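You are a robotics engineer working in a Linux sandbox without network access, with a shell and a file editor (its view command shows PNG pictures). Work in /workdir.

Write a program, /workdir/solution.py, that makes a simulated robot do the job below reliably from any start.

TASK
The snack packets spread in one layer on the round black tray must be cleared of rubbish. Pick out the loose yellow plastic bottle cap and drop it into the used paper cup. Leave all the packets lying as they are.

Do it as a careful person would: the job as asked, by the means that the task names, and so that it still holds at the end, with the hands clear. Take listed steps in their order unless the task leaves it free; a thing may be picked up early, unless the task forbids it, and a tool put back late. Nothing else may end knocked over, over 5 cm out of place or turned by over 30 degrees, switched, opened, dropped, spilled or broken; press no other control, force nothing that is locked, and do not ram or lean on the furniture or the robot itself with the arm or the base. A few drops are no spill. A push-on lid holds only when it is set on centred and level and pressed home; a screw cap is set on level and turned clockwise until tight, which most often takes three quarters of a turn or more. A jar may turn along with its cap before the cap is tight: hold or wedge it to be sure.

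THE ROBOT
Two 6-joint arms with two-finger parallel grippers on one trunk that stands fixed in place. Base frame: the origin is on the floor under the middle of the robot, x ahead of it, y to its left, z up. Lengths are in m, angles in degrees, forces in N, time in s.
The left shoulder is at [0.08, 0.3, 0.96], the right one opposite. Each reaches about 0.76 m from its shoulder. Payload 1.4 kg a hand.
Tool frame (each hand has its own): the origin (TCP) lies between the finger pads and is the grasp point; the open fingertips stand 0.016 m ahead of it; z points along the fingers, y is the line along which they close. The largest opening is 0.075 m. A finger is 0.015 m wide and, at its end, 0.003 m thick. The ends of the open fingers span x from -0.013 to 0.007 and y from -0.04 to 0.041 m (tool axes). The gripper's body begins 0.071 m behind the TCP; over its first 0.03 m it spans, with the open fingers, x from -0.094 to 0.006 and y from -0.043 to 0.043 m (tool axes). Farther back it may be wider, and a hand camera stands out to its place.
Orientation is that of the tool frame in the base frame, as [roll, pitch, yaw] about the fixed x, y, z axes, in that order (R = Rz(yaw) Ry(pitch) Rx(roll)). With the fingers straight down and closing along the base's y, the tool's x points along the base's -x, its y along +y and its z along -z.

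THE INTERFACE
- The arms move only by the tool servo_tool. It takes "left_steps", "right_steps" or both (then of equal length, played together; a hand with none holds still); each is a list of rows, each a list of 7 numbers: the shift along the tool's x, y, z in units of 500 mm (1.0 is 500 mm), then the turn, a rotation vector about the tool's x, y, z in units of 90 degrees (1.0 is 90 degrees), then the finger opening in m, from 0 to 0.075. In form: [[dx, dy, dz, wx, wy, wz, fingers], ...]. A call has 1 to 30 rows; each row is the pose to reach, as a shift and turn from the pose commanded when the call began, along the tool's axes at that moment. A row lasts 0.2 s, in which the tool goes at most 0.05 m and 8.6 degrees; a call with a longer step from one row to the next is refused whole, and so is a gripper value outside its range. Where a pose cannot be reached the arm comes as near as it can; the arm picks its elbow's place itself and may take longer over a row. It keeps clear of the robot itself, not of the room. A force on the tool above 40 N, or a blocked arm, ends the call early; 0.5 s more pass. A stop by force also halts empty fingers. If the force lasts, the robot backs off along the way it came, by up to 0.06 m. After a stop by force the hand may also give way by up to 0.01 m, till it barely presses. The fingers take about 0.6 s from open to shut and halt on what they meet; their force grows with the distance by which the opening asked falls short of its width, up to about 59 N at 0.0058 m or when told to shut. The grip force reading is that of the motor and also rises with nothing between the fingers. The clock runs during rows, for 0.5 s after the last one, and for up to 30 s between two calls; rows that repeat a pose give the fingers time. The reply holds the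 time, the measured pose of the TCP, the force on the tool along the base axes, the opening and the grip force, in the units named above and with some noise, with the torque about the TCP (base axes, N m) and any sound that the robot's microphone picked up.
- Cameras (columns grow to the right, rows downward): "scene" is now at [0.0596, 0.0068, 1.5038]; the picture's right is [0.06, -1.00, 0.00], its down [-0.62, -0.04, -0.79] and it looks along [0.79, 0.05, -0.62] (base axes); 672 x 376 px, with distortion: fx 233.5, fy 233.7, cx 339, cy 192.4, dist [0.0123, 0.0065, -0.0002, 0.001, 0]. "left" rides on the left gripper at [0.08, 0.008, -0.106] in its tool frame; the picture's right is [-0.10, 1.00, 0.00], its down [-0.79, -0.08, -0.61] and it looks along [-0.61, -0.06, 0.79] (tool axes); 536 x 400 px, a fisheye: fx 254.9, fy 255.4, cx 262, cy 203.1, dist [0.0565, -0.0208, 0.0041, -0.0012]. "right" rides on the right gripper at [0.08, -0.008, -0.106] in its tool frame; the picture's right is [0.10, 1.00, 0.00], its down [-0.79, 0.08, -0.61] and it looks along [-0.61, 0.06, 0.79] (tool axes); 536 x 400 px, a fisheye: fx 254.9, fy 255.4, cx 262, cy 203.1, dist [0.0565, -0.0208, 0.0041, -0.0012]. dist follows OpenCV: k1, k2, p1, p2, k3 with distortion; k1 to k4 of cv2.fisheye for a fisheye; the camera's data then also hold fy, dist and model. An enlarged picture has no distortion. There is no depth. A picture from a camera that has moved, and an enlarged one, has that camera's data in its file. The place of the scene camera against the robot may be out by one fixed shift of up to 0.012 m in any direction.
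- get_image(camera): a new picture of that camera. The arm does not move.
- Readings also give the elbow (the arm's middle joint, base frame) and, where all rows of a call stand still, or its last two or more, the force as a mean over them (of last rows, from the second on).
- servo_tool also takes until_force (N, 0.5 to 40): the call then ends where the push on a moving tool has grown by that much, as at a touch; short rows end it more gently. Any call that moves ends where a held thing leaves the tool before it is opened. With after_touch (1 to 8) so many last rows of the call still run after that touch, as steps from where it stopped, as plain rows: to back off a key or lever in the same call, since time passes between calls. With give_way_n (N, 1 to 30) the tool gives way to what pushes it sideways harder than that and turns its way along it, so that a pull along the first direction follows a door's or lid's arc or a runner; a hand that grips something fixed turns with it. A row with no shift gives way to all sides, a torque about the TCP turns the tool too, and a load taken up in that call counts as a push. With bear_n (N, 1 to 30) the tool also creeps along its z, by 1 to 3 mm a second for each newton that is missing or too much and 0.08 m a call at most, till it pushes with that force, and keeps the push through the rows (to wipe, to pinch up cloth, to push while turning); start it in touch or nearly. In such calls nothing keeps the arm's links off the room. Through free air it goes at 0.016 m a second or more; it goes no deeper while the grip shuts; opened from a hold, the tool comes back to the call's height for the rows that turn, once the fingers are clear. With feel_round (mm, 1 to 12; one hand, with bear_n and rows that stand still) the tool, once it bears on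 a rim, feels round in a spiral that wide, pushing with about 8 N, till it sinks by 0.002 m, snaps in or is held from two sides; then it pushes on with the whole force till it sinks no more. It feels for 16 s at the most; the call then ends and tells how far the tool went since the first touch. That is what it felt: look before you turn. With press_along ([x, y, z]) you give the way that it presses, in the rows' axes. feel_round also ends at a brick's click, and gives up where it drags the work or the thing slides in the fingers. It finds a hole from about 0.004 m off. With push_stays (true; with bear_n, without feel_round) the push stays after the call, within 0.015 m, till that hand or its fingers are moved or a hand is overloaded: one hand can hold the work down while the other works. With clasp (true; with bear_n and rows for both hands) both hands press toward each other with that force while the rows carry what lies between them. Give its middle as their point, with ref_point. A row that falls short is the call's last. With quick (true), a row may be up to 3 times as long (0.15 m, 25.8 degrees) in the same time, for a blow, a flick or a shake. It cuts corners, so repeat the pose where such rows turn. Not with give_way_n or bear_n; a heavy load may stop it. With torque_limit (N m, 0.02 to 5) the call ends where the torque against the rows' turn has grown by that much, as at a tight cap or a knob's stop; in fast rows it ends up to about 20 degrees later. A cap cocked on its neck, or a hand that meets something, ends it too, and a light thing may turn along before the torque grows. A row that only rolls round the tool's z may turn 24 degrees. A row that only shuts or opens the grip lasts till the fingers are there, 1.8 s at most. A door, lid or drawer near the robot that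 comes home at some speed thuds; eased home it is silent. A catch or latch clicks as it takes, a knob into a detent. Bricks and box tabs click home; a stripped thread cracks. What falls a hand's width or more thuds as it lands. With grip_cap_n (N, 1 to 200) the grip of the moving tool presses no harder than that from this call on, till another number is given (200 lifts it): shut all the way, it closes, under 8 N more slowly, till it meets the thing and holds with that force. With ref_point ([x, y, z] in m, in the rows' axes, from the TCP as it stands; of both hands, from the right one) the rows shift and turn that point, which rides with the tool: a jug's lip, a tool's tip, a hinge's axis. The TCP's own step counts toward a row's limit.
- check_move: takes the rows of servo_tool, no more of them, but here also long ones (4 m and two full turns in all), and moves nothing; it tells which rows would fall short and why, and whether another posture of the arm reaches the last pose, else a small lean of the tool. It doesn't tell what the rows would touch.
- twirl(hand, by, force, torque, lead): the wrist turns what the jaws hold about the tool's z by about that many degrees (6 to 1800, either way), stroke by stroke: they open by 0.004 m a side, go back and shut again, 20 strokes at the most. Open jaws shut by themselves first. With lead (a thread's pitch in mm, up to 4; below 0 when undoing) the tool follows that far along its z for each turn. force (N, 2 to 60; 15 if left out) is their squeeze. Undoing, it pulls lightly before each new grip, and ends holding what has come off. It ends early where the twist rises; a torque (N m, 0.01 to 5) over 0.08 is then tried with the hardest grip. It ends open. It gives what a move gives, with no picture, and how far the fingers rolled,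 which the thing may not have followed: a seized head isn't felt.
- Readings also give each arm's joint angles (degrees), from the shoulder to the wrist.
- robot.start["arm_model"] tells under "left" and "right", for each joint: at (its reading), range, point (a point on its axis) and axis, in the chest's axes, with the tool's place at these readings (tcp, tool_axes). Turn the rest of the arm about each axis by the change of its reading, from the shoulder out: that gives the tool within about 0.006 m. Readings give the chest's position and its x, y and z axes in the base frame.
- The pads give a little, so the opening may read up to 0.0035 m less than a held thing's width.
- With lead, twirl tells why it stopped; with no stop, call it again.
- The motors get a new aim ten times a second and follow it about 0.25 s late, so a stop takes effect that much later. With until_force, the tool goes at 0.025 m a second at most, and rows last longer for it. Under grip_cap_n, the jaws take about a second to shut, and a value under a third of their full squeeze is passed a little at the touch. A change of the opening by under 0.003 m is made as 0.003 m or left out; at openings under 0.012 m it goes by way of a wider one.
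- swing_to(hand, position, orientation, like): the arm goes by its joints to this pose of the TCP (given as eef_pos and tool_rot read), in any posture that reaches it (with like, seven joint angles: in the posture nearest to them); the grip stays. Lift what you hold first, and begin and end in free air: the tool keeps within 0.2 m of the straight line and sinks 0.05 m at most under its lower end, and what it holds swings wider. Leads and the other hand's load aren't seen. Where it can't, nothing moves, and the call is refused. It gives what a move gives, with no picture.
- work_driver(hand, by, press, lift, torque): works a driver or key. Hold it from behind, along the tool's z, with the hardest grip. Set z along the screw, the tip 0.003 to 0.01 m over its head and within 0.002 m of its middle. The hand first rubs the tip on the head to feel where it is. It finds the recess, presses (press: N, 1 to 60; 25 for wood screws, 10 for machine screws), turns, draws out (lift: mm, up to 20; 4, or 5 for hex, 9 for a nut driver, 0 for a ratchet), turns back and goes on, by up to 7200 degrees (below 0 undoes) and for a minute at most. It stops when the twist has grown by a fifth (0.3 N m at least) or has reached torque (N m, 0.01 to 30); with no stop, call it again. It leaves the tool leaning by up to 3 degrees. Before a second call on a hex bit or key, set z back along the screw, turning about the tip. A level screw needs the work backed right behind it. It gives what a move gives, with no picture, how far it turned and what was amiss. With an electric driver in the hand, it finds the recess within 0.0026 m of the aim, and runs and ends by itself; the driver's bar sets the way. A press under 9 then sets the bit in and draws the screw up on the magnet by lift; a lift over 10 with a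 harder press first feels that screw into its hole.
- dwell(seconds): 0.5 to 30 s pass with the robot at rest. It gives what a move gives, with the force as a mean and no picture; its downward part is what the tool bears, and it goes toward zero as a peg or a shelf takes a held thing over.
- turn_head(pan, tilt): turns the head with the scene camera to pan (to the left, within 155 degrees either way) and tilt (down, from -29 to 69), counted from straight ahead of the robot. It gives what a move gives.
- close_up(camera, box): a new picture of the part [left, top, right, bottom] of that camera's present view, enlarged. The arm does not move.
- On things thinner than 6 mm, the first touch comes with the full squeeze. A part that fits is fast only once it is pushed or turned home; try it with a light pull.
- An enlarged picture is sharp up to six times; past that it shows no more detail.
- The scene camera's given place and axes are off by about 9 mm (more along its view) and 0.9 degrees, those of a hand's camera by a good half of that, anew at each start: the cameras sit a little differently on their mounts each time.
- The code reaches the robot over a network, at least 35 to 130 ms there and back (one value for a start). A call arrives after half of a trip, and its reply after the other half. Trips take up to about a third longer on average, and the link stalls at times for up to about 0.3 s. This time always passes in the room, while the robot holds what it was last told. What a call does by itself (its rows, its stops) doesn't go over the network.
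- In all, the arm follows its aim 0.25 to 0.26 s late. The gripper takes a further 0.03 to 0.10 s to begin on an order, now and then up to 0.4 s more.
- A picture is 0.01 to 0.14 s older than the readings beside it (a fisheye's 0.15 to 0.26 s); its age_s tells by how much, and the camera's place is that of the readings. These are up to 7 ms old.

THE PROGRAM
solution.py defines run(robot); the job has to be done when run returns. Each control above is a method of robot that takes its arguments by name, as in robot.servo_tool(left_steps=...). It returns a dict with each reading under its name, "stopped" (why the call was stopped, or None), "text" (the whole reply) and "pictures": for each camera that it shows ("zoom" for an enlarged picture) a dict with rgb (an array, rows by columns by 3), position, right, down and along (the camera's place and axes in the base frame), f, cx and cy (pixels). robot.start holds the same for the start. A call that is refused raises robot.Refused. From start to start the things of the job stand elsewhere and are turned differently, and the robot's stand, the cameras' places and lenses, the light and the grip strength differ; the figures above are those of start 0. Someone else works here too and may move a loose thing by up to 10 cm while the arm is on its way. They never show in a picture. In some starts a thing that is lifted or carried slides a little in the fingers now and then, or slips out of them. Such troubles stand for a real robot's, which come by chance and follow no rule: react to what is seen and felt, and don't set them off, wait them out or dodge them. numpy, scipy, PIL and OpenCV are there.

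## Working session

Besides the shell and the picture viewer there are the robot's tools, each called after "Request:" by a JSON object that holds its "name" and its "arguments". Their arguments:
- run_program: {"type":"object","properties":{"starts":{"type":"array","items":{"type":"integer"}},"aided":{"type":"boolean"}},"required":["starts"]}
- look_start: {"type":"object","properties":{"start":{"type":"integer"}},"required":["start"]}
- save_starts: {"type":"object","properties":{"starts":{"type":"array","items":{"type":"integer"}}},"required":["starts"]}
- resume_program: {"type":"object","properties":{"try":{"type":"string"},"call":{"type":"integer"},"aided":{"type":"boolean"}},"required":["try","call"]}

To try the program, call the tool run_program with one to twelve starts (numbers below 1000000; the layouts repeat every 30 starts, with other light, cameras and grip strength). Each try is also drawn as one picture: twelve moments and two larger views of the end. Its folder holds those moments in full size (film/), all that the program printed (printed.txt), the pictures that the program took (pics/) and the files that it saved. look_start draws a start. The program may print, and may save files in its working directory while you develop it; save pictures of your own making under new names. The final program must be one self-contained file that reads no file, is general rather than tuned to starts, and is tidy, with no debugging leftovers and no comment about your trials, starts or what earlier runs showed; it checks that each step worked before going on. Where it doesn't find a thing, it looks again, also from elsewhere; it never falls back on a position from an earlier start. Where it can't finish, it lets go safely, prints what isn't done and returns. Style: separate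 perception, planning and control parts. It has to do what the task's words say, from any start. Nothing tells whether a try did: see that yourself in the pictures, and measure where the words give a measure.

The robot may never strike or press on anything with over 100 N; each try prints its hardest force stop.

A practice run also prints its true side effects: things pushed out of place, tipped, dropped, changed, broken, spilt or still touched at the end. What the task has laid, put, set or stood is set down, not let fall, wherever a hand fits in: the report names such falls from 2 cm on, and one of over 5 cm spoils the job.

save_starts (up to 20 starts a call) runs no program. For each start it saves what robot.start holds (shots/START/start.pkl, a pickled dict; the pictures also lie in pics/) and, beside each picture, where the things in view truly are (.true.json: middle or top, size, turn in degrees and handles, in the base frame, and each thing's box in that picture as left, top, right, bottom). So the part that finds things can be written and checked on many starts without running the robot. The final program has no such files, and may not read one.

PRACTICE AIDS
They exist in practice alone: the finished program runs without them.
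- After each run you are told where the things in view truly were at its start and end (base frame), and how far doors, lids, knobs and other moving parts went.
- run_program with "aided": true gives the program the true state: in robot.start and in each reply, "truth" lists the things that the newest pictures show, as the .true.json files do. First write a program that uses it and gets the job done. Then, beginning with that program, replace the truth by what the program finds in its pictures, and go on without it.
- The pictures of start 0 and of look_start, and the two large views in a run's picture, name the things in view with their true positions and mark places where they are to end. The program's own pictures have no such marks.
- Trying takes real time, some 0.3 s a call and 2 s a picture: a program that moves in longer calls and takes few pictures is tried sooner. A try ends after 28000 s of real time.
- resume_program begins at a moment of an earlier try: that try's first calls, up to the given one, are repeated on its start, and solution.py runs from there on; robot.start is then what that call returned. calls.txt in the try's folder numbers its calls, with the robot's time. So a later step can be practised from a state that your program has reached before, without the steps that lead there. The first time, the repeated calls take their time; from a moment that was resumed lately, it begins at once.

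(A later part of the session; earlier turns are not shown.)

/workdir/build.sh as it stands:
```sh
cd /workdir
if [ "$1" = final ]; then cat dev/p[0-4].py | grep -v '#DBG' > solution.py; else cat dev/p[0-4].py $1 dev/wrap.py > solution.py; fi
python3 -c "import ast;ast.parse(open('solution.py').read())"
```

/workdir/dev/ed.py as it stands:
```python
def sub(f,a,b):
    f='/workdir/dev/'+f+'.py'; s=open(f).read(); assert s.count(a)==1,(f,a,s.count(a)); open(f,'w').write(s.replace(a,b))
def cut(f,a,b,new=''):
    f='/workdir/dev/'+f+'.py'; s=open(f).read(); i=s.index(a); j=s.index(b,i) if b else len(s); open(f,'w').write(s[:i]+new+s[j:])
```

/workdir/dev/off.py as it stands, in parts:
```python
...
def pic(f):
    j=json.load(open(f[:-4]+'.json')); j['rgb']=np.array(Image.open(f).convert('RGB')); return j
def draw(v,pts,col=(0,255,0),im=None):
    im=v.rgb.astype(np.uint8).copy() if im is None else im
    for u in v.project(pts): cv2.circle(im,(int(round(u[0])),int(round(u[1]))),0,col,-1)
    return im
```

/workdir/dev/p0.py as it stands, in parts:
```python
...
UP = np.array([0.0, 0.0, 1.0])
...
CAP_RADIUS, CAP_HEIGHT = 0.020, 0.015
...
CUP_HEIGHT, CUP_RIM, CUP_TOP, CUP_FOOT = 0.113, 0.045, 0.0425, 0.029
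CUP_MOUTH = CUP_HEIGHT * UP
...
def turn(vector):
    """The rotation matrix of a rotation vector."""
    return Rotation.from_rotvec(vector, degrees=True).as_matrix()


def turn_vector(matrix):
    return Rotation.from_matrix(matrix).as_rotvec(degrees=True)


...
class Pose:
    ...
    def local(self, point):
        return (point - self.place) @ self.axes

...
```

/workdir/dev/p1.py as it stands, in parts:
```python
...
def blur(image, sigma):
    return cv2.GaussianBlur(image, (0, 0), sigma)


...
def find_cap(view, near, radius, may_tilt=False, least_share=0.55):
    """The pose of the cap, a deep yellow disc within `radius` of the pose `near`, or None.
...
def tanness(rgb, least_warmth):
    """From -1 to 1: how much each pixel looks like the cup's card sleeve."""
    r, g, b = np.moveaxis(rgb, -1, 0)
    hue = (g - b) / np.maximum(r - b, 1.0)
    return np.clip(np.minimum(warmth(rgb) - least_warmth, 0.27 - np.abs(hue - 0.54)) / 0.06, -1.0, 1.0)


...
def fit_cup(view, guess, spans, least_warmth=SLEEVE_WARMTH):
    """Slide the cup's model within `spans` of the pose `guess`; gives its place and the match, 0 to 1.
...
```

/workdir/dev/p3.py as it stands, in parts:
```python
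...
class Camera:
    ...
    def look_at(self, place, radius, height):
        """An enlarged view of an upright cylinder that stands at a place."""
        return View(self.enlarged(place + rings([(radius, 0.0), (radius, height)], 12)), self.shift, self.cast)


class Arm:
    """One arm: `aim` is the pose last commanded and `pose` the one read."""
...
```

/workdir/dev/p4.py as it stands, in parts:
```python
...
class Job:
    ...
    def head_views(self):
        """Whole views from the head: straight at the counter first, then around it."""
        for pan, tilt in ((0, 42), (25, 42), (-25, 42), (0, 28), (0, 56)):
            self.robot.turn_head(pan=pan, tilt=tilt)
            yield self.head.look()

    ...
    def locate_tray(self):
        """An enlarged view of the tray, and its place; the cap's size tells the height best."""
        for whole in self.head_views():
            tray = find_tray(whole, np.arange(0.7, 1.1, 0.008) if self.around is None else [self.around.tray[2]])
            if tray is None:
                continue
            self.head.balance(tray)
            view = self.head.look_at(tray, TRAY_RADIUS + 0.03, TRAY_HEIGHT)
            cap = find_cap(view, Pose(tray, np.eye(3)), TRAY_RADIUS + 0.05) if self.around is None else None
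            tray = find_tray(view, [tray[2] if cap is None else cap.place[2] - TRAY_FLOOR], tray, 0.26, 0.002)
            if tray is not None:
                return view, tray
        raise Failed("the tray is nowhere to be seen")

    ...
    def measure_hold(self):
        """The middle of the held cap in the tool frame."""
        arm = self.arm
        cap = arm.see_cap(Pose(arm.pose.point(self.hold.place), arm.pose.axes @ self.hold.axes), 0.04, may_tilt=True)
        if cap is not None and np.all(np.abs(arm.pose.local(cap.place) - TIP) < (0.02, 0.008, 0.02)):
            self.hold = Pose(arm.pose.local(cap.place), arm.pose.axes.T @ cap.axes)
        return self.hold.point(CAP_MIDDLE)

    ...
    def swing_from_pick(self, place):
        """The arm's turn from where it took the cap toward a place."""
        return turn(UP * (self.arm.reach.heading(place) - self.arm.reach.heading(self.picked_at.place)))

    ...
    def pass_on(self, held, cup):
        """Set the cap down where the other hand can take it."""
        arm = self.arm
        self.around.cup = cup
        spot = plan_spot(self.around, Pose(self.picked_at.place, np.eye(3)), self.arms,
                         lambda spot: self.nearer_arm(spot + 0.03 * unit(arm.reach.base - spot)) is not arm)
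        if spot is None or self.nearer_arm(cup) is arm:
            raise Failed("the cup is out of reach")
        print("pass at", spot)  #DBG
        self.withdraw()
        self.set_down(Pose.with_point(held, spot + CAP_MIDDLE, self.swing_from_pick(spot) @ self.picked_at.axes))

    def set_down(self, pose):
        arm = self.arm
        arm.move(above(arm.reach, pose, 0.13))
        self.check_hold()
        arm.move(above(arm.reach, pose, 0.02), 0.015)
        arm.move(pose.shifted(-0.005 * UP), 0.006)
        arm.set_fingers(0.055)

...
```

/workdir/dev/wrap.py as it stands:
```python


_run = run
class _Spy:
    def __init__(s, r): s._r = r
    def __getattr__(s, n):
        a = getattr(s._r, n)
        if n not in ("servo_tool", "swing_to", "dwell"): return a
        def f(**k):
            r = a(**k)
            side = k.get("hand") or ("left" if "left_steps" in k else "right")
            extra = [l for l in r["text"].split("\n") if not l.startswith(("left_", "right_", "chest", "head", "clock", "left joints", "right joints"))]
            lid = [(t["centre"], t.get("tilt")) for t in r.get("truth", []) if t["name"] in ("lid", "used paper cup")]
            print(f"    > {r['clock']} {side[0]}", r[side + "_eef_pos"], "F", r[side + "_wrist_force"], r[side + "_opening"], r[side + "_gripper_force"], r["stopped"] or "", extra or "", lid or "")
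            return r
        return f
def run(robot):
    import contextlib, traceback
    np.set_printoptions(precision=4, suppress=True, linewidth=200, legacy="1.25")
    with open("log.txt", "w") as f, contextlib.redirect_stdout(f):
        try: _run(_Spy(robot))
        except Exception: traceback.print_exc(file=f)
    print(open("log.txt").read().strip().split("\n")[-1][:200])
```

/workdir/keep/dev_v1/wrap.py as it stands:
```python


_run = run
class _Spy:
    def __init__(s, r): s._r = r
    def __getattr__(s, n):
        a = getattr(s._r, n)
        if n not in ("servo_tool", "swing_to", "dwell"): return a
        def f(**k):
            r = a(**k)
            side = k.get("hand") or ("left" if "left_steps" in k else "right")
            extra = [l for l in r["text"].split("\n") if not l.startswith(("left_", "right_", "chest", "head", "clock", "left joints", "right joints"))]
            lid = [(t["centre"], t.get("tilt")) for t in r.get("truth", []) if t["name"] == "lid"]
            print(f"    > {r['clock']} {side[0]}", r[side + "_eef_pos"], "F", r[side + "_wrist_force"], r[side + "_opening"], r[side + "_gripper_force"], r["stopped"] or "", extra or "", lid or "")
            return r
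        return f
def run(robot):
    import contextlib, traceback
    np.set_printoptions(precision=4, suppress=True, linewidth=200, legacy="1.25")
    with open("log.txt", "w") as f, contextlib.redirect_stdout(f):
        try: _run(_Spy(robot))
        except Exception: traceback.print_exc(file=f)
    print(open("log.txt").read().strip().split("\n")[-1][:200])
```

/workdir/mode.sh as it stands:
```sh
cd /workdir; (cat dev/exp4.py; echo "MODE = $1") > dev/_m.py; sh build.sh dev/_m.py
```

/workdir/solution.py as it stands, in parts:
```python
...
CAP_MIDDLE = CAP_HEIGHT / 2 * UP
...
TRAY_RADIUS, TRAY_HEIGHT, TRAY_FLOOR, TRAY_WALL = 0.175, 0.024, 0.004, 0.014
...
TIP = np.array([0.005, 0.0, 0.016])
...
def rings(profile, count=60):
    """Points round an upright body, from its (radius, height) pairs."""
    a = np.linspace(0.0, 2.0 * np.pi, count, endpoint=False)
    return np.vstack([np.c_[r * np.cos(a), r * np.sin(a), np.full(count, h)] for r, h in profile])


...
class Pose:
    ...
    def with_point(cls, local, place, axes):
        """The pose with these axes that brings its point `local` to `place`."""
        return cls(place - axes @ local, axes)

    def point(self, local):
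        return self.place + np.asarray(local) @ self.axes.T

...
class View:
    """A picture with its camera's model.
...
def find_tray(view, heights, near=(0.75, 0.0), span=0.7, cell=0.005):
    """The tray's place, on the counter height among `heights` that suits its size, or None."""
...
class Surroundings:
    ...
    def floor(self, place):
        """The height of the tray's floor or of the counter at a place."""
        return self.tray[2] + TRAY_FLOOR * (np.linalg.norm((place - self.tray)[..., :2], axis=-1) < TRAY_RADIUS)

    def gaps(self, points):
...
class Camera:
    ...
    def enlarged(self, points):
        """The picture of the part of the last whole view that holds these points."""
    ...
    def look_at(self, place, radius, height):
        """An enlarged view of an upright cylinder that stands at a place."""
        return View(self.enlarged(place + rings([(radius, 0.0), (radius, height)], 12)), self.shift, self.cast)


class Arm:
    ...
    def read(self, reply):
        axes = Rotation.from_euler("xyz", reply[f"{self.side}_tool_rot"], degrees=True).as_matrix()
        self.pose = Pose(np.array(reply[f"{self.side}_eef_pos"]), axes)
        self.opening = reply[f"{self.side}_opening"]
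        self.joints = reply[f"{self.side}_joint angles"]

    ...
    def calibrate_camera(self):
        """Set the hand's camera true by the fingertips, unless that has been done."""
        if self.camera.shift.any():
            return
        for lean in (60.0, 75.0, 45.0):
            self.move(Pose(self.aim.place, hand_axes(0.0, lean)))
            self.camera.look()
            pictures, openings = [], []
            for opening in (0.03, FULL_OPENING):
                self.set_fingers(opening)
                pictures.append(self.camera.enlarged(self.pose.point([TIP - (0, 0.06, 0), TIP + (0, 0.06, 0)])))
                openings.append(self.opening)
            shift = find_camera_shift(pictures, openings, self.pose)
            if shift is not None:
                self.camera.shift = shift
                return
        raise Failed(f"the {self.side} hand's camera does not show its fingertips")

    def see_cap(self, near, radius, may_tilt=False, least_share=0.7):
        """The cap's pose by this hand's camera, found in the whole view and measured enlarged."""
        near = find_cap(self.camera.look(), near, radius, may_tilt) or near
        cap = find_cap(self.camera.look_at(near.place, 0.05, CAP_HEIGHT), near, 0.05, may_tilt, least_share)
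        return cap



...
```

```bash
cd /workdir && python3 - <<'E'
exec(open('dev/ed.py').read())
sub('p2','''        return self.tray[2] + TRAY_FLOOR * (np.linalg.norm((place - self.tray)[..., :2], axis=-1) < TRAY_RADIUS)
''','''        on_tray = np.linalg.norm((place - self.tray)[..., :2], axis=-1) < TRAY_RADIUS
        return self.tray[2] + TRAY_FLOOR * on_tray
''')
sub('p3','''        return View(self.enlarged(place + rings([(radius, 0.0), (radius, height)], 12)), self.shift, self.cast)
''','''        picture = self.enlarged(place + rings([(radius, 0.0), (radius, height)], 12))
        return View(picture, self.shift, self.cast)
''')
sub('p3','''            pictures, openings = [], []
''','''            span = self.pose.point([TIP - (0.0, 0.06, 0.0), TIP + (0.0, 0.06, 0.0)])
            pictures, openings = [], []
''')
sub('p3','''self.camera.enlarged(self.pose.point([TIP - (0, 0.06, 0), TIP + (0, 0.06, 0)]))''','self.camera.enlarged(span)')
sub('p4','''        for whole in self.head_views():
            tray = find_tray(whole, np.arange(0.7, 1.1, 0.008) if self.around is None else [self.around.tray[2]])
''','''        heights = np.arange(0.7, 1.1, 0.008) if self.around is None else [self.around.tray[2]]
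        for whole in self.head_views():
            tray = find_tray(whole, heights)
''')
sub('p4','''        cap = arm.see_cap(Pose(arm.pose.point(self.hold.place), arm.pose.axes @ self.hold.axes), 0.04, may_tilt=True)
''','''        expected = Pose(arm.pose.point(self.hold.place), arm.pose.axes @ self.hold.axes)
        cap = arm.see_cap(expected, 0.04, may_tilt=True)
''')
sub('p4','''        self.set_down(Pose.with_point(held, spot + CAP_MIDDLE, self.swing_from_pick(spot) @ self.picked_at.axes))
''','''        axes = self.swing_from_pick(spot) @ self.picked_at.axes
        self.set_down(Pose.with_point(held, spot + CAP_MIDDLE, axes))
''')
s=open('dev/p4.py').read(); open('dev/p4.py','w').write(s.lstrip('\n'))
E
sh build.sh final; awk 'length>110{print FILENAME": "FNR": "length}' solution.py; grep -n -B4 '^# ---.*job' solution.py; python3 - <<'E'
import re
s=open('/workdir/solution.py').read(); print(len(re.findall(r'\n\n\n\n',s)), len(re.findall(r' +\n',s)), repr(s[-100:]))
E
history | tail -1; grep -h MODE runs/02[1245]_*/log.txt | sort | uniq -c
```

```text
808-        cap = find_cap(self.camera.look_at(near.place, 0.05, CAP_HEIGHT), near, 0.05, may_tilt, least_share)
809-        return cap
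810-
811-
812:# ------------------------------------------------------------------- the job
0 0 ':\n        job.give_up()\n        print(f"Not done: the cap has not been seen in the cup, as {why}.")\n'
      2 MODE ('far', (-0.085, 0.02, 0))
      2 MODE ('far', (0.055, -0.012, 0))
      2 MODE ('quit',)
      4 MODE ('slip', (0.615, -0.05, 1.06), 78)
      5 MODE ('slip', (0.655, 0.14, 0.99), 48)
      4 MODE ('slip', (0.66, 0.06, 1.01), 58)
```

```bash
cd /workdir && python3 - <<'E'
exec(open('dev/ed.py').read())
s=open('dev/p3.py').read()
i=s.index("        cap = find_cap(self.camera.look_at(near.place, 0.05")
s=s[:i]+"        return find_cap(self.camera.look_at(near.place, 0.05, CAP_HEIGHT), near, 0.05, may_tilt, least_share)\n\n\n"
open('dev/p3.py','w').write(s)
w=open('dev/wrap.py').read()
w+='''
_see = Arm.see_cap
def _see_cap(self, *a, **k):
    cap = _see(self, *a, **k)
    print("cap", *([None] if cap is None else (cap.place.round(4), turn_vector(cap.axes).round(1), (cap.local(self.pose.point(TIP)) * 1000).round(1), cap.dbg)))
    return cap
Arm.see_cap = _see_cap
'''
open('dev/wrap.py','w').write(w)
E
grep -h -e MODE runs/0[12]*/log.txt | sort | uniq -c; ls runs | cut -c1-3 | uniq | tr '\n' ' '
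sh mode.sh '[("slip",(0.655,0.14,0.99),48),("slip",(0.66,0.06,1.01),58),("far",(-0.085,0.02,0)),("far",(0.055,-0.012,0))]'
```

```text
      1     if MODE[0] == "far": job = push_cap(robot, np.array(MODE[1]))
      3 MODE ('cup', (0.07, 0.012, 0))
      2 MODE ('far', (-0.085, 0.02, 0))
      6 MODE ('far', (0.055, -0.012, 0))
      2 MODE ('quit',)
      4 MODE ('slip', (0.615, -0.05, 1.06), 78)
      5 MODE ('slip', (0.655, 0.14, 0.99), 48)
     10 MODE ('slip', (0.66, 0.06, 1.01), 58)
002 003 004 005 006 007 008 009 010 011 012 013 014 015 016 017 018 019 020 021 022 023 024 025 026 027 
```

Request:
{"name": "run_program", "arguments": {"starts": [30,31,32,33,34,35,37,38], "aided": true}}

```text
start 30: the program ran to its end; ended at 104 s after 75 calls; force stops 0; side effects: none; picture: runs/028_start30/film.png
truly, at the start (base frame, m): lid middle [0.69, 0.15, 0.921], turned 0.0 degrees; used paper cup middle [0.67, -0.15, 0.967], turned 0.0 degrees; peanut packet middle [0.691, 0.238, 0.928], turned 90.0 degrees; peanut packet middle [0.691, 0.045, 0.928], turned 90.0 degrees; bean packet middle [0.818, 0.172, 0.928], turned 1.0 degrees; tumbler middle [0.67, 0.45, 0.956], turned 0.0 degrees; kitchen scale tare button middle [0.614, 0.595, 0.929], slid to -0.0 (shut 0.0, open 0.002); round tray middle [0.733, 0.14, 0.922], turned 0.0 degrees; top counter drawer middle [0.775, 0.47, 0.778], slid to 0.0 (shut 0.0, open 0.475)
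truly, at the end (base frame, m): lid middle [0.679, -0.154, 0.923], turned 12.0 degrees; used paper cup middle [0.672, -0.151, 0.967], turned -1.0 degrees; peanut packet middle [0.685, 0.239, 0.928], turned 90.0 degrees; peanut packet middle [0.685, 0.046, 0.928], turned 90.0 degrees; bean packet middle [0.812, 0.173, 0.928], turned 1.0 degrees; tumbler middle [0.67, 0.45, 0.956], turned 0.0 degrees; round tray middle [0.727, 0.141, 0.922], turned 0.0 degrees
truly, parts that move: kitchen scale tare button slides from 0 (shut) to 2 (open) mm: -0 at the start, -0 to -0 on the way, -0 at the end; top counter drawer slides from 0 (shut) to 475 (open) mm: 0 at the start, 0 to 0 on the way, 0 at the end; second counter drawer slides from 0 (shut) to 475 (open) mm: 0 at the start, 0 to 0 on the way, 0 at the end; spray bottle trigger turns from 0 (shut) to 20 (open) degrees: -0 at the start, -0 to -0 on the way, -0 at the end
The cap is in the cup.

start 31: the program ran to its end; ended at 164 s after 117 calls; force stops 0; side effects: none; picture: runs/028_start31/film.png
truly, at the start (base frame, m): lid middle [0.69, 0.15, 0.921], turned 0.0 degrees; used paper cup middle [0.67, -0.15, 0.967], turned 0.0 degrees; peanut packet middle [0.691, 0.238, 0.928], turned 90.0 degrees; peanut packet middle [0.691, 0.045, 0.928], turned 90.0 degrees; bean packet middle [0.818, 0.172, 0.928], turned 1.0 degrees; tumbler middle [0.67, 0.45, 0.956], turned 0.0 degrees; kitchen scale tare button middle [0.614, 0.595, 0.929], slid to -0.0 (shut 0.0, open 0.002); round tray middle [0.733, 0.14, 0.922], turned 0.0 degrees; top counter drawer middle [0.775, 0.47, 0.778], slid to 0.0 (shut 0.0, open 0.475)
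truly, at the end (base frame, m): lid middle [0.676, -0.155, 0.923], turned -24.0 degrees; used paper cup middle [0.672, -0.151, 0.967], turned -1.0 degrees; peanut packet middle [0.691, 0.238, 0.928], turned 90.0 degrees; peanut packet middle [0.691, 0.045, 0.928], turned 90.0 degrees; bean packet middle [0.822, 0.17, 0.928], turned 5.0 degrees; tumbler middle [0.67, 0.45, 0.956], turned 0.0 degrees; round tray middle [0.733, 0.14, 0.922], turned 0.0 degrees
truly, parts that move: kitchen scale tare button slides from 0 (shut) to 2 (open) mm: -0 at the start, -0 to -0 on the way, -0 at the end; top counter drawer slides from 0 (shut) to 475 (open) mm: 0 at the start, 0 to 0 on the way, 0 at the end; spray bottle trigger turns from 0 (shut) to 20 (open) degrees: -0 at the start, -0 to -0 on the way, -0 at the end
The cap is in the cup.

start 32: the program ran to its end; ended at 181 s after 151 calls; force stops 0; side effects: none; picture: runs/028_start32/film.png
truly, at the start (base frame, m): lid middle [0.69, 0.15, 0.921], turned 0.0 degrees; used paper cup middle [0.67, -0.15, 0.967], turned 0.0 degrees; peanut packet middle [0.691, 0.238, 0.928], turned 90.0 degrees; peanut packet middle [0.691, 0.045, 0.928], turned 90.0 degrees; bean packet middle [0.818, 0.172, 0.928], turned 1.0 degrees; tumbler middle [0.67, 0.45, 0.956], turned 0.0 degrees; kitchen scale tare button middle [0.614, 0.595, 0.929], slid to -0.0 (shut 0.0, open 0.002); round tray middle [0.733, 0.14, 0.922], turned 0.0 degrees; top counter drawer middle [0.775, 0.47, 0.778], slid to 0.0 (shut 0.0, open 0.475)
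truly, at the end (base frame, m): lid middle [0.677, -0.154, 0.923], turned -17.0 degrees; used paper cup middle [0.67, -0.15, 0.967], turned 0.0 degrees; peanut packet middle [0.692, 0.238, 0.928], turned 90.0 degrees; peanut packet middle [0.692, 0.045, 0.928], turned 90.0 degrees; bean packet middle [0.819, 0.172, 0.928], turned 1.0 degrees; tumbler middle [0.67, 0.45, 0.956], turned 0.0 degrees; round tray middle [0.734, 0.141, 0.922], turned 0.0 degrees
truly, parts that move: kitchen scale tare button slides from 0 (shut) to 2 (open) mm: -0 at the start, -0 to -0 on the way, -0 at the end; top counter drawer slides from 0 (shut) to 475 (open) mm: 0 at the start, 0 to 0 on the way, 0 at the end; second counter drawer slides from 0 (shut) to 475 (open) mm: 0 at the start, 0 to 0 on the way, 0 at the end; counter cupboard door turns from 0 (shut) to 94 (open) degrees: 0 at the start, 0 to 0 on the way, 0 at the end; spray bottle trigger turns from 0 (shut) to 20 (open) degrees: -0 at the start, -0 to -0 on the way, -0 at the end
The cap is in the cup.

start 33: the program ran to its end; ended at 120 s after 98 calls; force stops 0; side effects: none; picture: runs/028_start33/film.png
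truly, at the start (base frame, m): lid middle [0.69, 0.15, 0.921], turned 0.0 degrees; used paper cup middle [0.67, -0.15, 0.967], turned 0.0 degrees; peanut packet middle [0.691, 0.238, 0.928], turned 90.0 degrees; peanut packet middle [0.691, 0.045, 0.928], turned 90.0 degrees; bean packet middle [0.818, 0.172, 0.928], turned 1.0 degrees; tumbler middle [0.67, 0.45, 0.956], turned 0.0 degrees; kitchen scale tare button middle [0.614, 0.595, 0.929], slid to -0.0 (shut 0.0, open 0.002); round tray middle [0.733, 0.14, 0.922], turned 0.0 degrees; top counter drawer middle [0.775, 0.47, 0.778], slid to 0.0 (shut 0.0, open 0.475)
truly, at the end (base frame, m): lid middle [0.675, -0.157, 0.923], turned -27.0 degrees; used paper cup middle [0.671, -0.151, 0.967], turned 0.0 degrees; peanut packet middle [0.692, 0.237, 0.928], turned 90.0 degrees; peanut packet middle [0.693, 0.045, 0.928], turned 90.0 degrees; bean packet middle [0.819, 0.172, 0.928], turned 1.0 degrees; tumbler middle [0.67, 0.45, 0.956], turned 0.0 degrees; round tray middle [0.734, 0.14, 0.922], turned 0.0 degrees
truly, parts that move: kitchen scale tare button slides from 0 (shut) to 2 (open) mm: -0 at the start, -0 to -0 on the way, -0 at the end; top counter drawer slides from 0 (shut) to 475 (open) mm: 0 at the start, 0 to 0 on the way, 0 at the end; second counter drawer slides from 0 (shut) to 475 (open) mm: 0 at the start, 0 to 0 on the way, 0 at the end; spray bottle trigger turns from 0 (shut) to 20 (open) degrees: -0 at the start, -0 to -0 on the way, -0 at the end
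The cap is in the cup.

start 34: the program ran to its end; ended at 124 s after 109 calls; force stops 0; side effects: none; picture: runs/028_start34/film.png
truly, at the start (base frame, m): lid middle [0.69, 0.15, 0.921], turned 0.0 degrees; used paper cup middle [0.67, -0.15, 0.967], turned 0.0 degrees; peanut packet middle [0.691, 0.238, 0.928], turned 90.0 degrees; peanut packet middle [0.691, 0.045, 0.928], turned 90.0 degrees; bean packet middle [0.818, 0.172, 0.928], turned 1.0 degrees; tumbler middle [0.67, 0.45, 0.956], turned 0.0 degrees; kitchen scale tare button middle [0.614, 0.595, 0.929], slid to -0.0 (shut 0.0, open 0.002); round tray middle [0.733, 0.14, 0.922], turned 0.0 degrees; top counter drawer middle [0.775, 0.47, 0.778], slid to 0.0 (shut 0.0, open 0.475)
truly, at the end (base frame, m): lid middle [0.673, -0.156, 0.923], turned 138.0 degrees; used paper cup middle [0.672, -0.151, 0.967], turned -1.0 degrees; peanut packet middle [0.69, 0.238, 0.928], turned 90.0 degrees; peanut packet middle [0.69, 0.045, 0.928], turned 90.0 degrees; bean packet middle [0.817, 0.172, 0.928], turned 1.0 degrees; tumbler middle [0.67, 0.45, 0.956], turned 0.0 degrees; round tray middle [0.732, 0.14, 0.922], turned 0.0 degrees
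truly, parts that move: kitchen scale tare button slides from 0 (shut) to 2 (open) mm: -0 at the start, -0 to -0 on the way, -0 at the end; top counter drawer slides from 0 (shut) to 475 (open) mm: 0 at the start, 0 to 0 on the way, 0 at the end; second counter drawer slides from 0 (shut) to 475 (open) mm: 0 at the start, 0 to 0 on the way, 0 at the end; spray bottle trigger turns from 0 (shut) to 20 (open) degrees: -0 at the start, -0 to -0 on the way, -0 at the end
The cap is in the cup.

start 35: the program ran to its end; ended at 118 s after 98 calls; force stops 0; side effects: none; picture: runs/028_start35/film.png
truly, at the start (base frame, m): lid middle [0.69, 0.15, 0.921], turned 0.0 degrees; used paper cup middle [0.67, -0.15, 0.967], turned 0.0 degrees; peanut packet middle [0.691, 0.238, 0.928], turned 90.0 degrees; peanut packet middle [0.691, 0.045, 0.928], turned 90.0 degrees; bean packet middle [0.818, 0.172, 0.928], turned 1.0 degrees; tumbler middle [0.67, 0.45, 0.956], turned 0.0 degrees; kitchen scale tare button middle [0.614, 0.595, 0.929], slid to -0.0 (shut 0.0, open 0.002); round tray middle [0.733, 0.14, 0.922], turned 0.0 degrees; top counter drawer middle [0.775, 0.47, 0.778], slid to 0.0 (shut 0.0, open 0.475)
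truly, at the end (base frame, m): lid middle [0.676, -0.157, 0.923], turned -26.0 degrees; used paper cup middle [0.671, -0.151, 0.967], turned 0.0 degrees; peanut packet middle [0.692, 0.238, 0.928], turned 90.0 degrees; peanut packet middle [0.692, 0.045, 0.928], turned 90.0 degrees; bean packet middle [0.819, 0.172, 0.928], turned 1.0 degrees; tumbler middle [0.67, 0.45, 0.956], turned 0.0 degrees; round tray middle [0.734, 0.14, 0.922], turned 0.0 degrees
truly, parts that move: kitchen scale tare button slides from 0 (shut) to 2 (open) mm: -0 at the start, -0 to -0 on the way, -0 at the end; top counter drawer slides from 0 (shut) to 475 (open) mm: 0 at the start, 0 to 0 on the way, 0 at the end; second counter drawer slides from 0 (shut) to 475 (open) mm: 0 at the start, 0 to 0 on the way, 0 at the end; spray bottle trigger turns from 0 (shut) to 20 (open) degrees: -0 at the start, -0 to -0 on the way, -0 at the end
The cap is in the cup.

start 37: the program ran to its end; ended at 160 s after 121 calls; force stops 0; side effects: none; picture: runs/028_start37/film.png
truly, at the start (base frame, m): lid middle [0.69, 0.15, 0.921], turned 0.0 degrees; used paper cup middle [0.67, -0.15, 0.967], turned 0.0 degrees; peanut packet middle [0.691, 0.238, 0.928], turned 90.0 degrees; peanut packet middle [0.691, 0.045, 0.928], turned 90.0 degrees; bean packet middle [0.818, 0.172, 0.928], turned 1.0 degrees; tumbler middle [0.67, 0.45, 0.956], turned 0.0 degrees; kitchen scale tare button middle [0.614, 0.595, 0.929], slid to -0.0 (shut 0.0, open 0.002); round tray middle [0.733, 0.14, 0.922], turned 0.0 degrees; top counter drawer middle [0.775, 0.47, 0.778], slid to 0.0 (shut 0.0, open 0.475)
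truly, at the end (base frame, m): lid middle [0.677, -0.154, 0.923], turned -25.0 degrees; used paper cup middle [0.671, -0.151, 0.967], turned 0.0 degrees; peanut packet middle [0.692, 0.237, 0.928], turned 90.0 degrees; peanut packet middle [0.692, 0.045, 0.928], turned 90.0 degrees; bean packet middle [0.82, 0.172, 0.928], turned 2.0 degrees; tumbler middle [0.67, 0.45, 0.956], turned 0.0 degrees; round tray middle [0.734, 0.14, 0.922], turned 0.0 degrees
truly, parts that move: kitchen scale tare button slides from 0 (shut) to 2 (open) mm: -0 at the start, -0 to -0 on the way, -0 at the end; top counter drawer slides from 0 (shut) to 475 (open) mm: 0 at the start, 0 to 0 on the way, 0 at the end; second counter drawer slides from 0 (shut) to 475 (open) mm: 0 at the start, 0 to 0 on the way, 0 at the end; spray bottle trigger turns from 0 (shut) to 20 (open) degrees: -0 at the start, -0 to -0 on the way, -0 at the end
The cap is in the cup.

start 38: the program ran to its end; ended at 123 s after 98 calls; force stops 0; side effects: none; picture: runs/028_start38/film.png
truly, at the start (base frame, m): lid middle [0.69, 0.15, 0.921], turned 0.0 degrees; used paper cup middle [0.67, -0.15, 0.967], turned 0.0 degrees; peanut packet middle [0.691, 0.238, 0.928], turned 90.0 degrees; peanut packet middle [0.691, 0.045, 0.928], turned 90.0 degrees; bean packet middle [0.818, 0.172, 0.928], turned 1.0 degrees; tumbler middle [0.67, 0.45, 0.956], turned 0.0 degrees; kitchen scale tare button middle [0.614, 0.595, 0.929], slid to -0.0 (shut 0.0, open 0.002); round tray middle [0.733, 0.14, 0.922], turned 0.0 degrees; top counter drawer middle [0.775, 0.47, 0.778], slid to 0.0 (shut 0.0, open 0.475)
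truly, at the end (base frame, m): lid middle [0.678, -0.154, 0.923], turned -26.0 degrees; used paper cup middle [0.671, -0.151, 0.967], turned 0.0 degrees; peanut packet middle [0.692, 0.237, 0.928], turned 90.0 degrees; peanut packet middle [0.692, 0.045, 0.928], turned 90.0 degrees; bean packet middle [0.82, 0.171, 0.928], turned 1.0 degrees; tumbler middle [0.67, 0.45, 0.956], turned 0.0 degrees; round tray middle [0.734, 0.14, 0.922], turned 0.0 degrees
truly, parts that move: kitchen scale tare button slides from 0 (shut) to 2 (open) mm: -0 at the start, -0 to -0 on the way, -0 at the end; top counter drawer slides from 0 (shut) to 475 (open) mm: 0 at the start, 0 to 0 on the way, 0 at the end; second counter drawer slides from 0 (shut) to 475 (open) mm: 0 at the start, 0 to 0 on the way, 0 at the end; spray bottle trigger turns from 0 (shut) to 20 (open) degrees: -0 at the start, -0 to -0 on the way, -0 at the end
The cap is in the cup.
```

```bash
cd /workdir && for d in runs/028_*; do echo "$d $(grep -m1 MODE $d/log.txt) | $(grep afresh $d/log.txt | cut -c18- | tr '\n' ' ')"; done; cp dev/p*.py keep/dev_v3/; sh build.sh final; cp solution.py keep/final_v3.py; grep -c -i -e dbg -e truth -e 'open(' solution.py; awk 'length>110' solution.py; md5sum solution.py
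```

```text
runs/028_start30 MODE ('far', (-0.085, 0.02, 0)) | 
runs/028_start31 MODE ('far', (0.055, -0.012, 0)) | the cap is no longer where it was. the cap had to be drawn nearer. 
runs/028_start32 MODE ('slip', (0.655, 0.14, 0.99), 48) | the cap has slipped out of the fingers. only the other hand reaches the cup. 
runs/028_start33 MODE ('slip', (0.655, 0.14, 0.99), 48) | the cap has slipped out of the fingers. 
runs/028_start34 MODE ('far', (-0.085, 0.02, 0)) | the left arm was stopped: stopped in row 4 (left hand): the held thing left the tool; the commanded pose is now the measured one. 
runs/028_start35 MODE ('slip', (0.655, 0.14, 0.99), 48) | the cap has slipped out of the fingers. 
runs/028_start37 MODE ('far', (0.055, -0.012, 0)) | the cap is no longer where it was. the cap had to be drawn nearer. 
runs/028_start38 MODE ('slip', (0.655, 0.14, 0.99), 48) | the cap has slipped out of the fingers. 
0
3d50db2e61eb00ec270d149254054a3d  solution.py
```

```bash
cd /workdir && n=$(grep -n 'afresh' runs/028_start34/log.txt | head -1 | cut -d: -f1); sed -n "$((n-42)),$((n+22))p" runs/028_start34/log.txt | grep -v '  lag' | cut -c1-230
```

```text
    > 45.1 l [0.4397, 0.2999, 1.1283] F [1.0, -0.4, 0.8] 0.0149 0.1   [([0.682, 0.146, 0.934], 90), ([0.67, -0.15, 0.967], 1)]
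=== job
    > 47.7 l [0.5846, 0.1771, 1.0735] F [-6.1, 2.4, -4.7] 0.0749 0.0   [([0.682, 0.146, 0.934], 90), ([0.67, -0.15, 0.967], 1)]
cap [0.6879 0.1402 0.9358] [-34.3  -7.5   0.3] [-79.6 -42.7 132. ] (0.86, 0.63, 'U')
cast [1.0068 1.0149 0.9789]
spot [0.6669 0.14   0.9511] 0.9192404186050426 (0.94, 0.62, 'U')
bias [ 1.2474 -4.8177  2.0879] tray [ 0.0511 -0.0088 -0.0185]
  grasp (35, 43.9, 0.0, 0.066, 33.7, 4.6)
    > 52.1 l [0.6499, 0.154, 1.0143] F [-7.3, 0.7, -2.5] 0.0749 0.0   [([0.682, 0.146, 0.934], 90), ([0.67, -0.15, 0.967], 1)]
    > 53.4 l [0.6505, 0.1539, 1.0122] F [-6.6, 0.7, -3.2] 0.072 0.0   [([0.682, 0.146, 0.934], 90), ([0.67, -0.15, 0.967], 1)]
cap [0.6887 0.1453 0.9348] [-12.6 -17.4   3.8] [-11.3 -12.   69.3] (0.76, 0.63, 'U')
  grasp (0, 45.9, 0.0, 0.066, 22.5, 7.2)
    > 57.1 l [0.6686, 0.155, 0.9724] F [-3.9, 0.6, -2.2] 0.072 0.0   [([0.682, 0.146, 0.934], 90), ([0.67, -0.15, 0.967], 1)]
    > 58.5 l [0.6691, 0.1549, 0.9729] F [1.3, -0.6, 0.3] 0.066 0.1   [([0.682, 0.146, 0.934], 90), ([0.67, -0.15, 0.967], 1)]
cap None
  grasp (0, 45.9, 0.0, 0.066, 22.5, 7.2)
    > 61.4 l [0.6789, 0.1522, 0.951] F [-7.1, 0.8, -1.4] 0.066 0.1   [([0.682, 0.146, 0.934], 90), ([0.67, -0.15, 0.967], 1)]
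    > 63.5 l [0.6813, 0.1503, 0.94] F [7.5, -0.4, 1.5] 0.048 0.0   [([0.68, 0.152, 0.934], 90), ([0.67, -0.15, 0.967], 1)]
cap None
    > 66.4 l [0.6842, 0.1499, 0.9474] F [7.0, -1.2, 2.7] 0.0415 11.6   [([0.683, 0.152, 0.934], 90), ([0.67, -0.15, 0.967], 1)]
    > 68.3 l [0.6487, 0.1573, 1.0052] F [3.6, -0.1, 0.1] 0.0415 11.9   [([0.648, 0.159, 0.992], 89), ([0.67, -0.15, 0.967], 1)]
cap [0.6585 0.154  0.994 ] [-28.6 -61.8   4.7] [-4.4  0.7  0.9] (0.78, 0.44, 'U')
  match 0.98 0.16
head cup [ 0.676  -0.1501  0.9163]
    > 71.2 l [0.6112, 0.1663, 1.0732] F [-0.6, 0.1, -3.2] 0.0415 11.6   [([0.61, 0.166, 1.061], 89), ([0.67, -0.15, 0.967], 1)]
    > 74.2 l [0.6098, -0.1029, 1.073] F [-5.0, 4.4, -0.9] 0.0403 13.9   [([0.617, -0.105, 1.057], 131), ([0.67, -0.15, 0.967], 1)]
cap None
cup [ 0.6683 -0.1483  0.921 ] 0.96
miss [ 50.8677 -41.3337  -0.    ] 0.03609743727928648
    > 76.4 l [0.6627, -0.1411, 1.0872] F [6.9, -4.5, 1.4] 0.0262 0.0 stopped in row 4 (left hand): the held thing left the tool; the commanded pose is now the measured one ['heard: thud', 'stopped in row 4 (left hand): the held th
Starting afresh: the left arm was stopped: stopped in row 4 (left hand): the held thing left the tool; the commanded pose is now the measured one.
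    > 77.9 l [0.649, -0.1301, 1.1199] F [1.5, -2.7, 2.3] 0.0 17.2   [([0.673, -0.156, 0.923], 1), ([0.672, -0.151, 0.967], 1)]
    > 81.5 l [0.4414, 0.3002, 1.1309] F [4.1, -1.0, 2.7] 0.0 17.0   [([0.673, -0.156, 0.923], 1), ([0.672, -0.151, 0.967], 1)]
    > 82.2 l [0.4414, 0.3, 1.1304] F [2.7, -0.5, 3.0] 0.0 16.6   [([0.673, -0.156, 0.923], 1), ([0.672, -0.151, 0.967], 1)]
cast [1.0193 0.9766 1.0024]
  match 0.95 0.15
head cup [ 0.6776 -0.15    0.9163]
scene [0.739  0.138  0.9163] None [ 0.6776 -0.15    0.9163] 0
  match 0.96 0.15
head cup [ 0.6782 -0.1499  0.9163]
inspect (0, 60, -115, 0.2, 0.32, 0.6472817230751655, -0.10176132276960663) [ 0.6692 -0.0815  1.1465]
    > 107.2 r [0.3937, -0.3029, 0.9779] F [-0.9, -0.7, -2.6] 0.0749 0.0   [([0.673, -0.156, 0.923], 1), ([0.672, -0.151, 0.967], 1)]
    > 110.6 r [0.4407, -0.3003, 1.1284] F [2.7, -0.8, 2.8] 0.0749 0.0   [([0.673, -0.156, 0.923], 1), ([0.672, -0.151, 0.967], 1)]
    > 111.3 r [0.4405, -0.3013, 1.1289] F [2.5, 0.5, 0.2] 0.0749 0.0   [([0.673, -0.156, 0.923], 1), ([0.672, -0.151, 0.967], 1)]
    > 117.1 r [0.669, -0.086, 1.1513] F [-6.9, -3.5, -3.4] 0.0142 0.1   [([0.673, -0.156, 0.923], 1), ([0.672, -0.151, 0.967], 1)]
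in cup 0.2420859
    > 123.0 r [0.4428, -0.2987, 1.1325] F [1.7, 0.7, 3.1] 0.0142 0.0   [([0.673, -0.156, 0.923], 1), ([0.672, -0.151, 0.967], 1)]
```

```bash
cd /workdir && n=$(grep -n 'pass at' runs/028_start32/log.txt | head -1 | cut -d: -f1); sed -n "1,$((n))p" runs/028_start32/log.txt | grep -v -e '  lag' -e '  grasp' | tail -22 | cut -c1-230
```

```text
    > 69.4 l [0.6201, 0.1632, 0.9868] F [-5.7, 2.1, -2.3] 0.0719 0.1   [([0.655, 0.149, 0.921], 0), ([0.67, -0.15, 0.967], 1)]
cap [0.6561 0.1508 0.9099] [3.9 1.9 0. ] [-32.4  16.1  59.1] (0.99, 0.54, 'U')
    > 71.7 l [0.6374, 0.1564, 0.9535] F [-12.0, 3.2, -2.2] 0.0719 0.1   [([0.655, 0.149, 0.921], 0), ([0.67, -0.15, 0.967], 1)]
    > 73.2 l [0.6385, 0.1563, 0.9521] F [3.3, -1.4, 0.3] 0.0661 0.2   [([0.655, 0.149, 0.921], 0), ([0.67, -0.15, 0.967], 1)]
cap [0.6555 0.1484 0.9122] [3.9 1.9 0. ] [-12.2   9.1  23.2] (0.99, 0.55, 'U')
    > 75.7 l [0.6517, 0.1505, 0.9334] F [-3.8, 1.0, 0.1] 0.0661 0.1   [([0.655, 0.149, 0.921], 0), ([0.67, -0.15, 0.967], 1)]
    > 78.1 l [0.6545, 0.148, 0.9308] F [-0.2, -0.1, 0.7] 0.0481 0.0   [([0.656, 0.149, 0.921], 0), ([0.67, -0.15, 0.967], 1)]
cap [0.6562 0.1475 0.9142] [3.9 1.9 0. ] [ 4.3 -0.1  1.1] (0.96, 0.58, 'U')
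    > 80.8 l [0.6528, 0.1485, 0.9327] F [0.4, -0.4, 0.9] 0.0397 13.6   [([0.657, 0.151, 0.922], 0), ([0.67, -0.15, 0.967], 1)]
    > 82.8 l [0.6134, 0.1588, 0.9889] F [1.5, 0.5, -1.9] 0.0397 13.8   [([0.614, 0.16, 0.981], 2), ([0.67, -0.15, 0.967], 1)]
cap [0.6155 0.1586 0.9718] [4.  3.1 0.1] [ 3.1 -0.2  1.4] (0.93, 0.49, 'U')
  match 0.99 0.09
head cup [ 0.6649 -0.1492  0.9102]
    > 86.2 l [0.5684, 0.17, 1.0624] F [0.9, 0.2, -2.3] 0.0397 13.0   [([0.569, 0.17, 1.055], 1), ([0.67, -0.15, 0.967], 1)]
    > 89.4 l [0.601, -0.0969, 1.0661] F [-5.1, 4.1, -0.7] 0.0397 13.8   [([0.6, -0.1, 1.065], 50), ([0.67, -0.15, 0.967], 1)]
cap [ 0.6128 -0.1059  1.0571] [-20.2 -43.2 -20.1] [ 2.9 -0.5  1.5] (0.96, 0.58, 'U')
cup [ 0.6758 -0.1467  0.9031] 0.97
miss [ 67.4152 -44.0489  -0.    ] 0.04607316969985385
    > 91.7 l [0.6645, -0.1411, 1.0735] F [-1.9, 0.7, 1.0] 0.0397 13.8   [([0.663, -0.147, 1.075], 53), ([0.67, -0.15, 0.967], 1)]
cup [ 0.7037 -0.1659  0.9064] 1.0
miss [ 31.7022 -18.9681  -0.    ] 0.0508495592593816
pass at [ 0.6228 -0.0515  0.9102]
```

```bash
cd /workdir && cat dev/off.py; ls runs/028_start32/pics/*_left.png; grep -e '^shift' -e '^cast' runs/028_start32/log.txt; cat dev/t27.py
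```

```text
import json,glob,time,pickle,sys
from PIL import Image
for n in ('p0','p1','p2'): exec(compile(open(f'/workdir/dev/{n}.py').read(),n,'exec'))
np.set_printoptions(precision=1,suppress=True,linewidth=200)
def pic(f):
    j=json.load(open(f[:-4]+'.json')); j['rgb']=np.array(Image.open(f).convert('RGB')); return j
def draw(v,pts,col=(0,255,0),im=None):
    im=v.rgb.astype(np.uint8).copy() if im is None else im
    for u in v.project(pts): cv2.circle(im,(int(round(u[0])),int(round(u[1]))),0,col,-1)
    return im
runs/028_start32/pics/000_left.png
runs/028_start32/pics/015_left.png
runs/028_start32/pics/022_left.png
runs/028_start32/pics/028_left.png
runs/028_start32/pics/033_left.png
runs/028_start32/pics/038_left.png
runs/028_start32/pics/043_left.png
runs/028_start32/pics/067_left.png
runs/028_start32/pics/073_left.png
runs/028_start32/pics/078_left.png
runs/028_start32/pics/082_left.png
runs/028_start32/pics/087_left.png
runs/028_start32/pics/093_left.png
runs/028_start32/pics/095_left.png
runs/028_start32/pics/098_left.png
cast [1.0332 0.988  0.9837]
shift [-4.8  2.4  6.5] [ 0.5  0.6 -0.2 -0.8 -0.1  1.8 -0.1 -1.6]
cast [0.9225 1.     1.072 ]
cast [1.0387 0.9887 0.9763]
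cast [0.9273 0.9998 1.0694]
cast [1.039  0.9884 0.9749]
shift [ 2.2 -1.5  4.1] [ 0.4 -0.5 -0.3  0.7 -0.  -1.8 -0.1  1.7]
cast [1.0716 0.9916 0.9381]
exec(open('/workdir/dev/off.py').read())
from multiprocessing import Pool
np.set_printoptions(precision=0)
def one(d):
    log=open(d+'/log.txt').read().split('\n'); out=f'{d[14:]:>6}'
    num=lambda l:np.array(l[l.index('[')+1:l.index(']')].split(),float)
    caps=[num(l) for l in log if l.startswith('cap [')]; cups=[num(l) for l in log if l.startswith('cup [')]; sh=[num(l) for l in log if l.startswith('shift')][0]/1000
    ls=sorted(glob.glob(d+'/pics/*_left.png')); c=find_cast(View(pic(ls[2])),caps[0]+(.04,-.01,0))
    for f in ls[8:11][:2 if d.endswith('t63') else 3]:
      out+=' |'
      for k in ((1,1,1),(1.12,1,.88),(.88,1,1.12)):
        p,m=fit_cup(View(pic(f),sh,c*k),Pose(cups[0]+(.01,-.01,.005),np.eye(3)),(.035,.035,.025))
        if k[0]==1: p0=p; out+=f' {m*100:.0f}'
        else: out+=f' {m*100:.0f}:{np.linalg.norm(p-p0)*1000:.0f}'
    return out
with Pool(4) as p: print('\n'.join(p.map(one,sorted(glob.glob('runs/02[36]_*')))))
```

```bash
cd /workdir && cat > dev/t28.py <<'E'
exec(open('/workdir/dev/off.py').read())
np.set_printoptions(precision=4)
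d='runs/028_start32/pics/'; sh=np.array([-4.8,2.4,6.5])/1000; c=[0.9273,0.9998,1.0694]
sw=turn(UP*-24); ax=sw@turn([3.9,1.9,0])@sw.T
ims=[]
prof=[(CUP_FOOT+(CUP_TOP-CUP_FOOT)*h/CUP_HEIGHT,h) for h in (0,.024,.046,.067,.0895,.113)]
for f in ('095','098'):
    v=View(pic(d+f+'_left.png'),sh,c)
    g=np.array([0.6758,-0.1467,0.9031])
    p,m=fit_cup(v,Pose(g,ax),(.035,.035,.025)); print(p,m)
    im=draw(v,(rings(prof,200)-CUP_MOUTH)@ax.T+CUP_MOUTH+p,(255,0,0)); im=draw(v,(rings(prof,200)-CUP_MOUTH)@ax.T+CUP_MOUTH+g,(0,255,0),im)
    t=((tanness(blur(v.rgb,2),0.12)+1)*127).astype(np.uint8)
    ims.append(np.hstack([np.clip(v.rgb,0,255).astype(np.uint8),im,np.dstack([t]*3)]))
Image.fromarray(np.vstack(ims)).save('v28.png')
E
python3 dev/t28.py
```

```text
[ 0.6755 -0.1465  0.9033] 0.9738165242958298
[ 0.6864 -0.1578  0.9059] 0.9893842887473461
```

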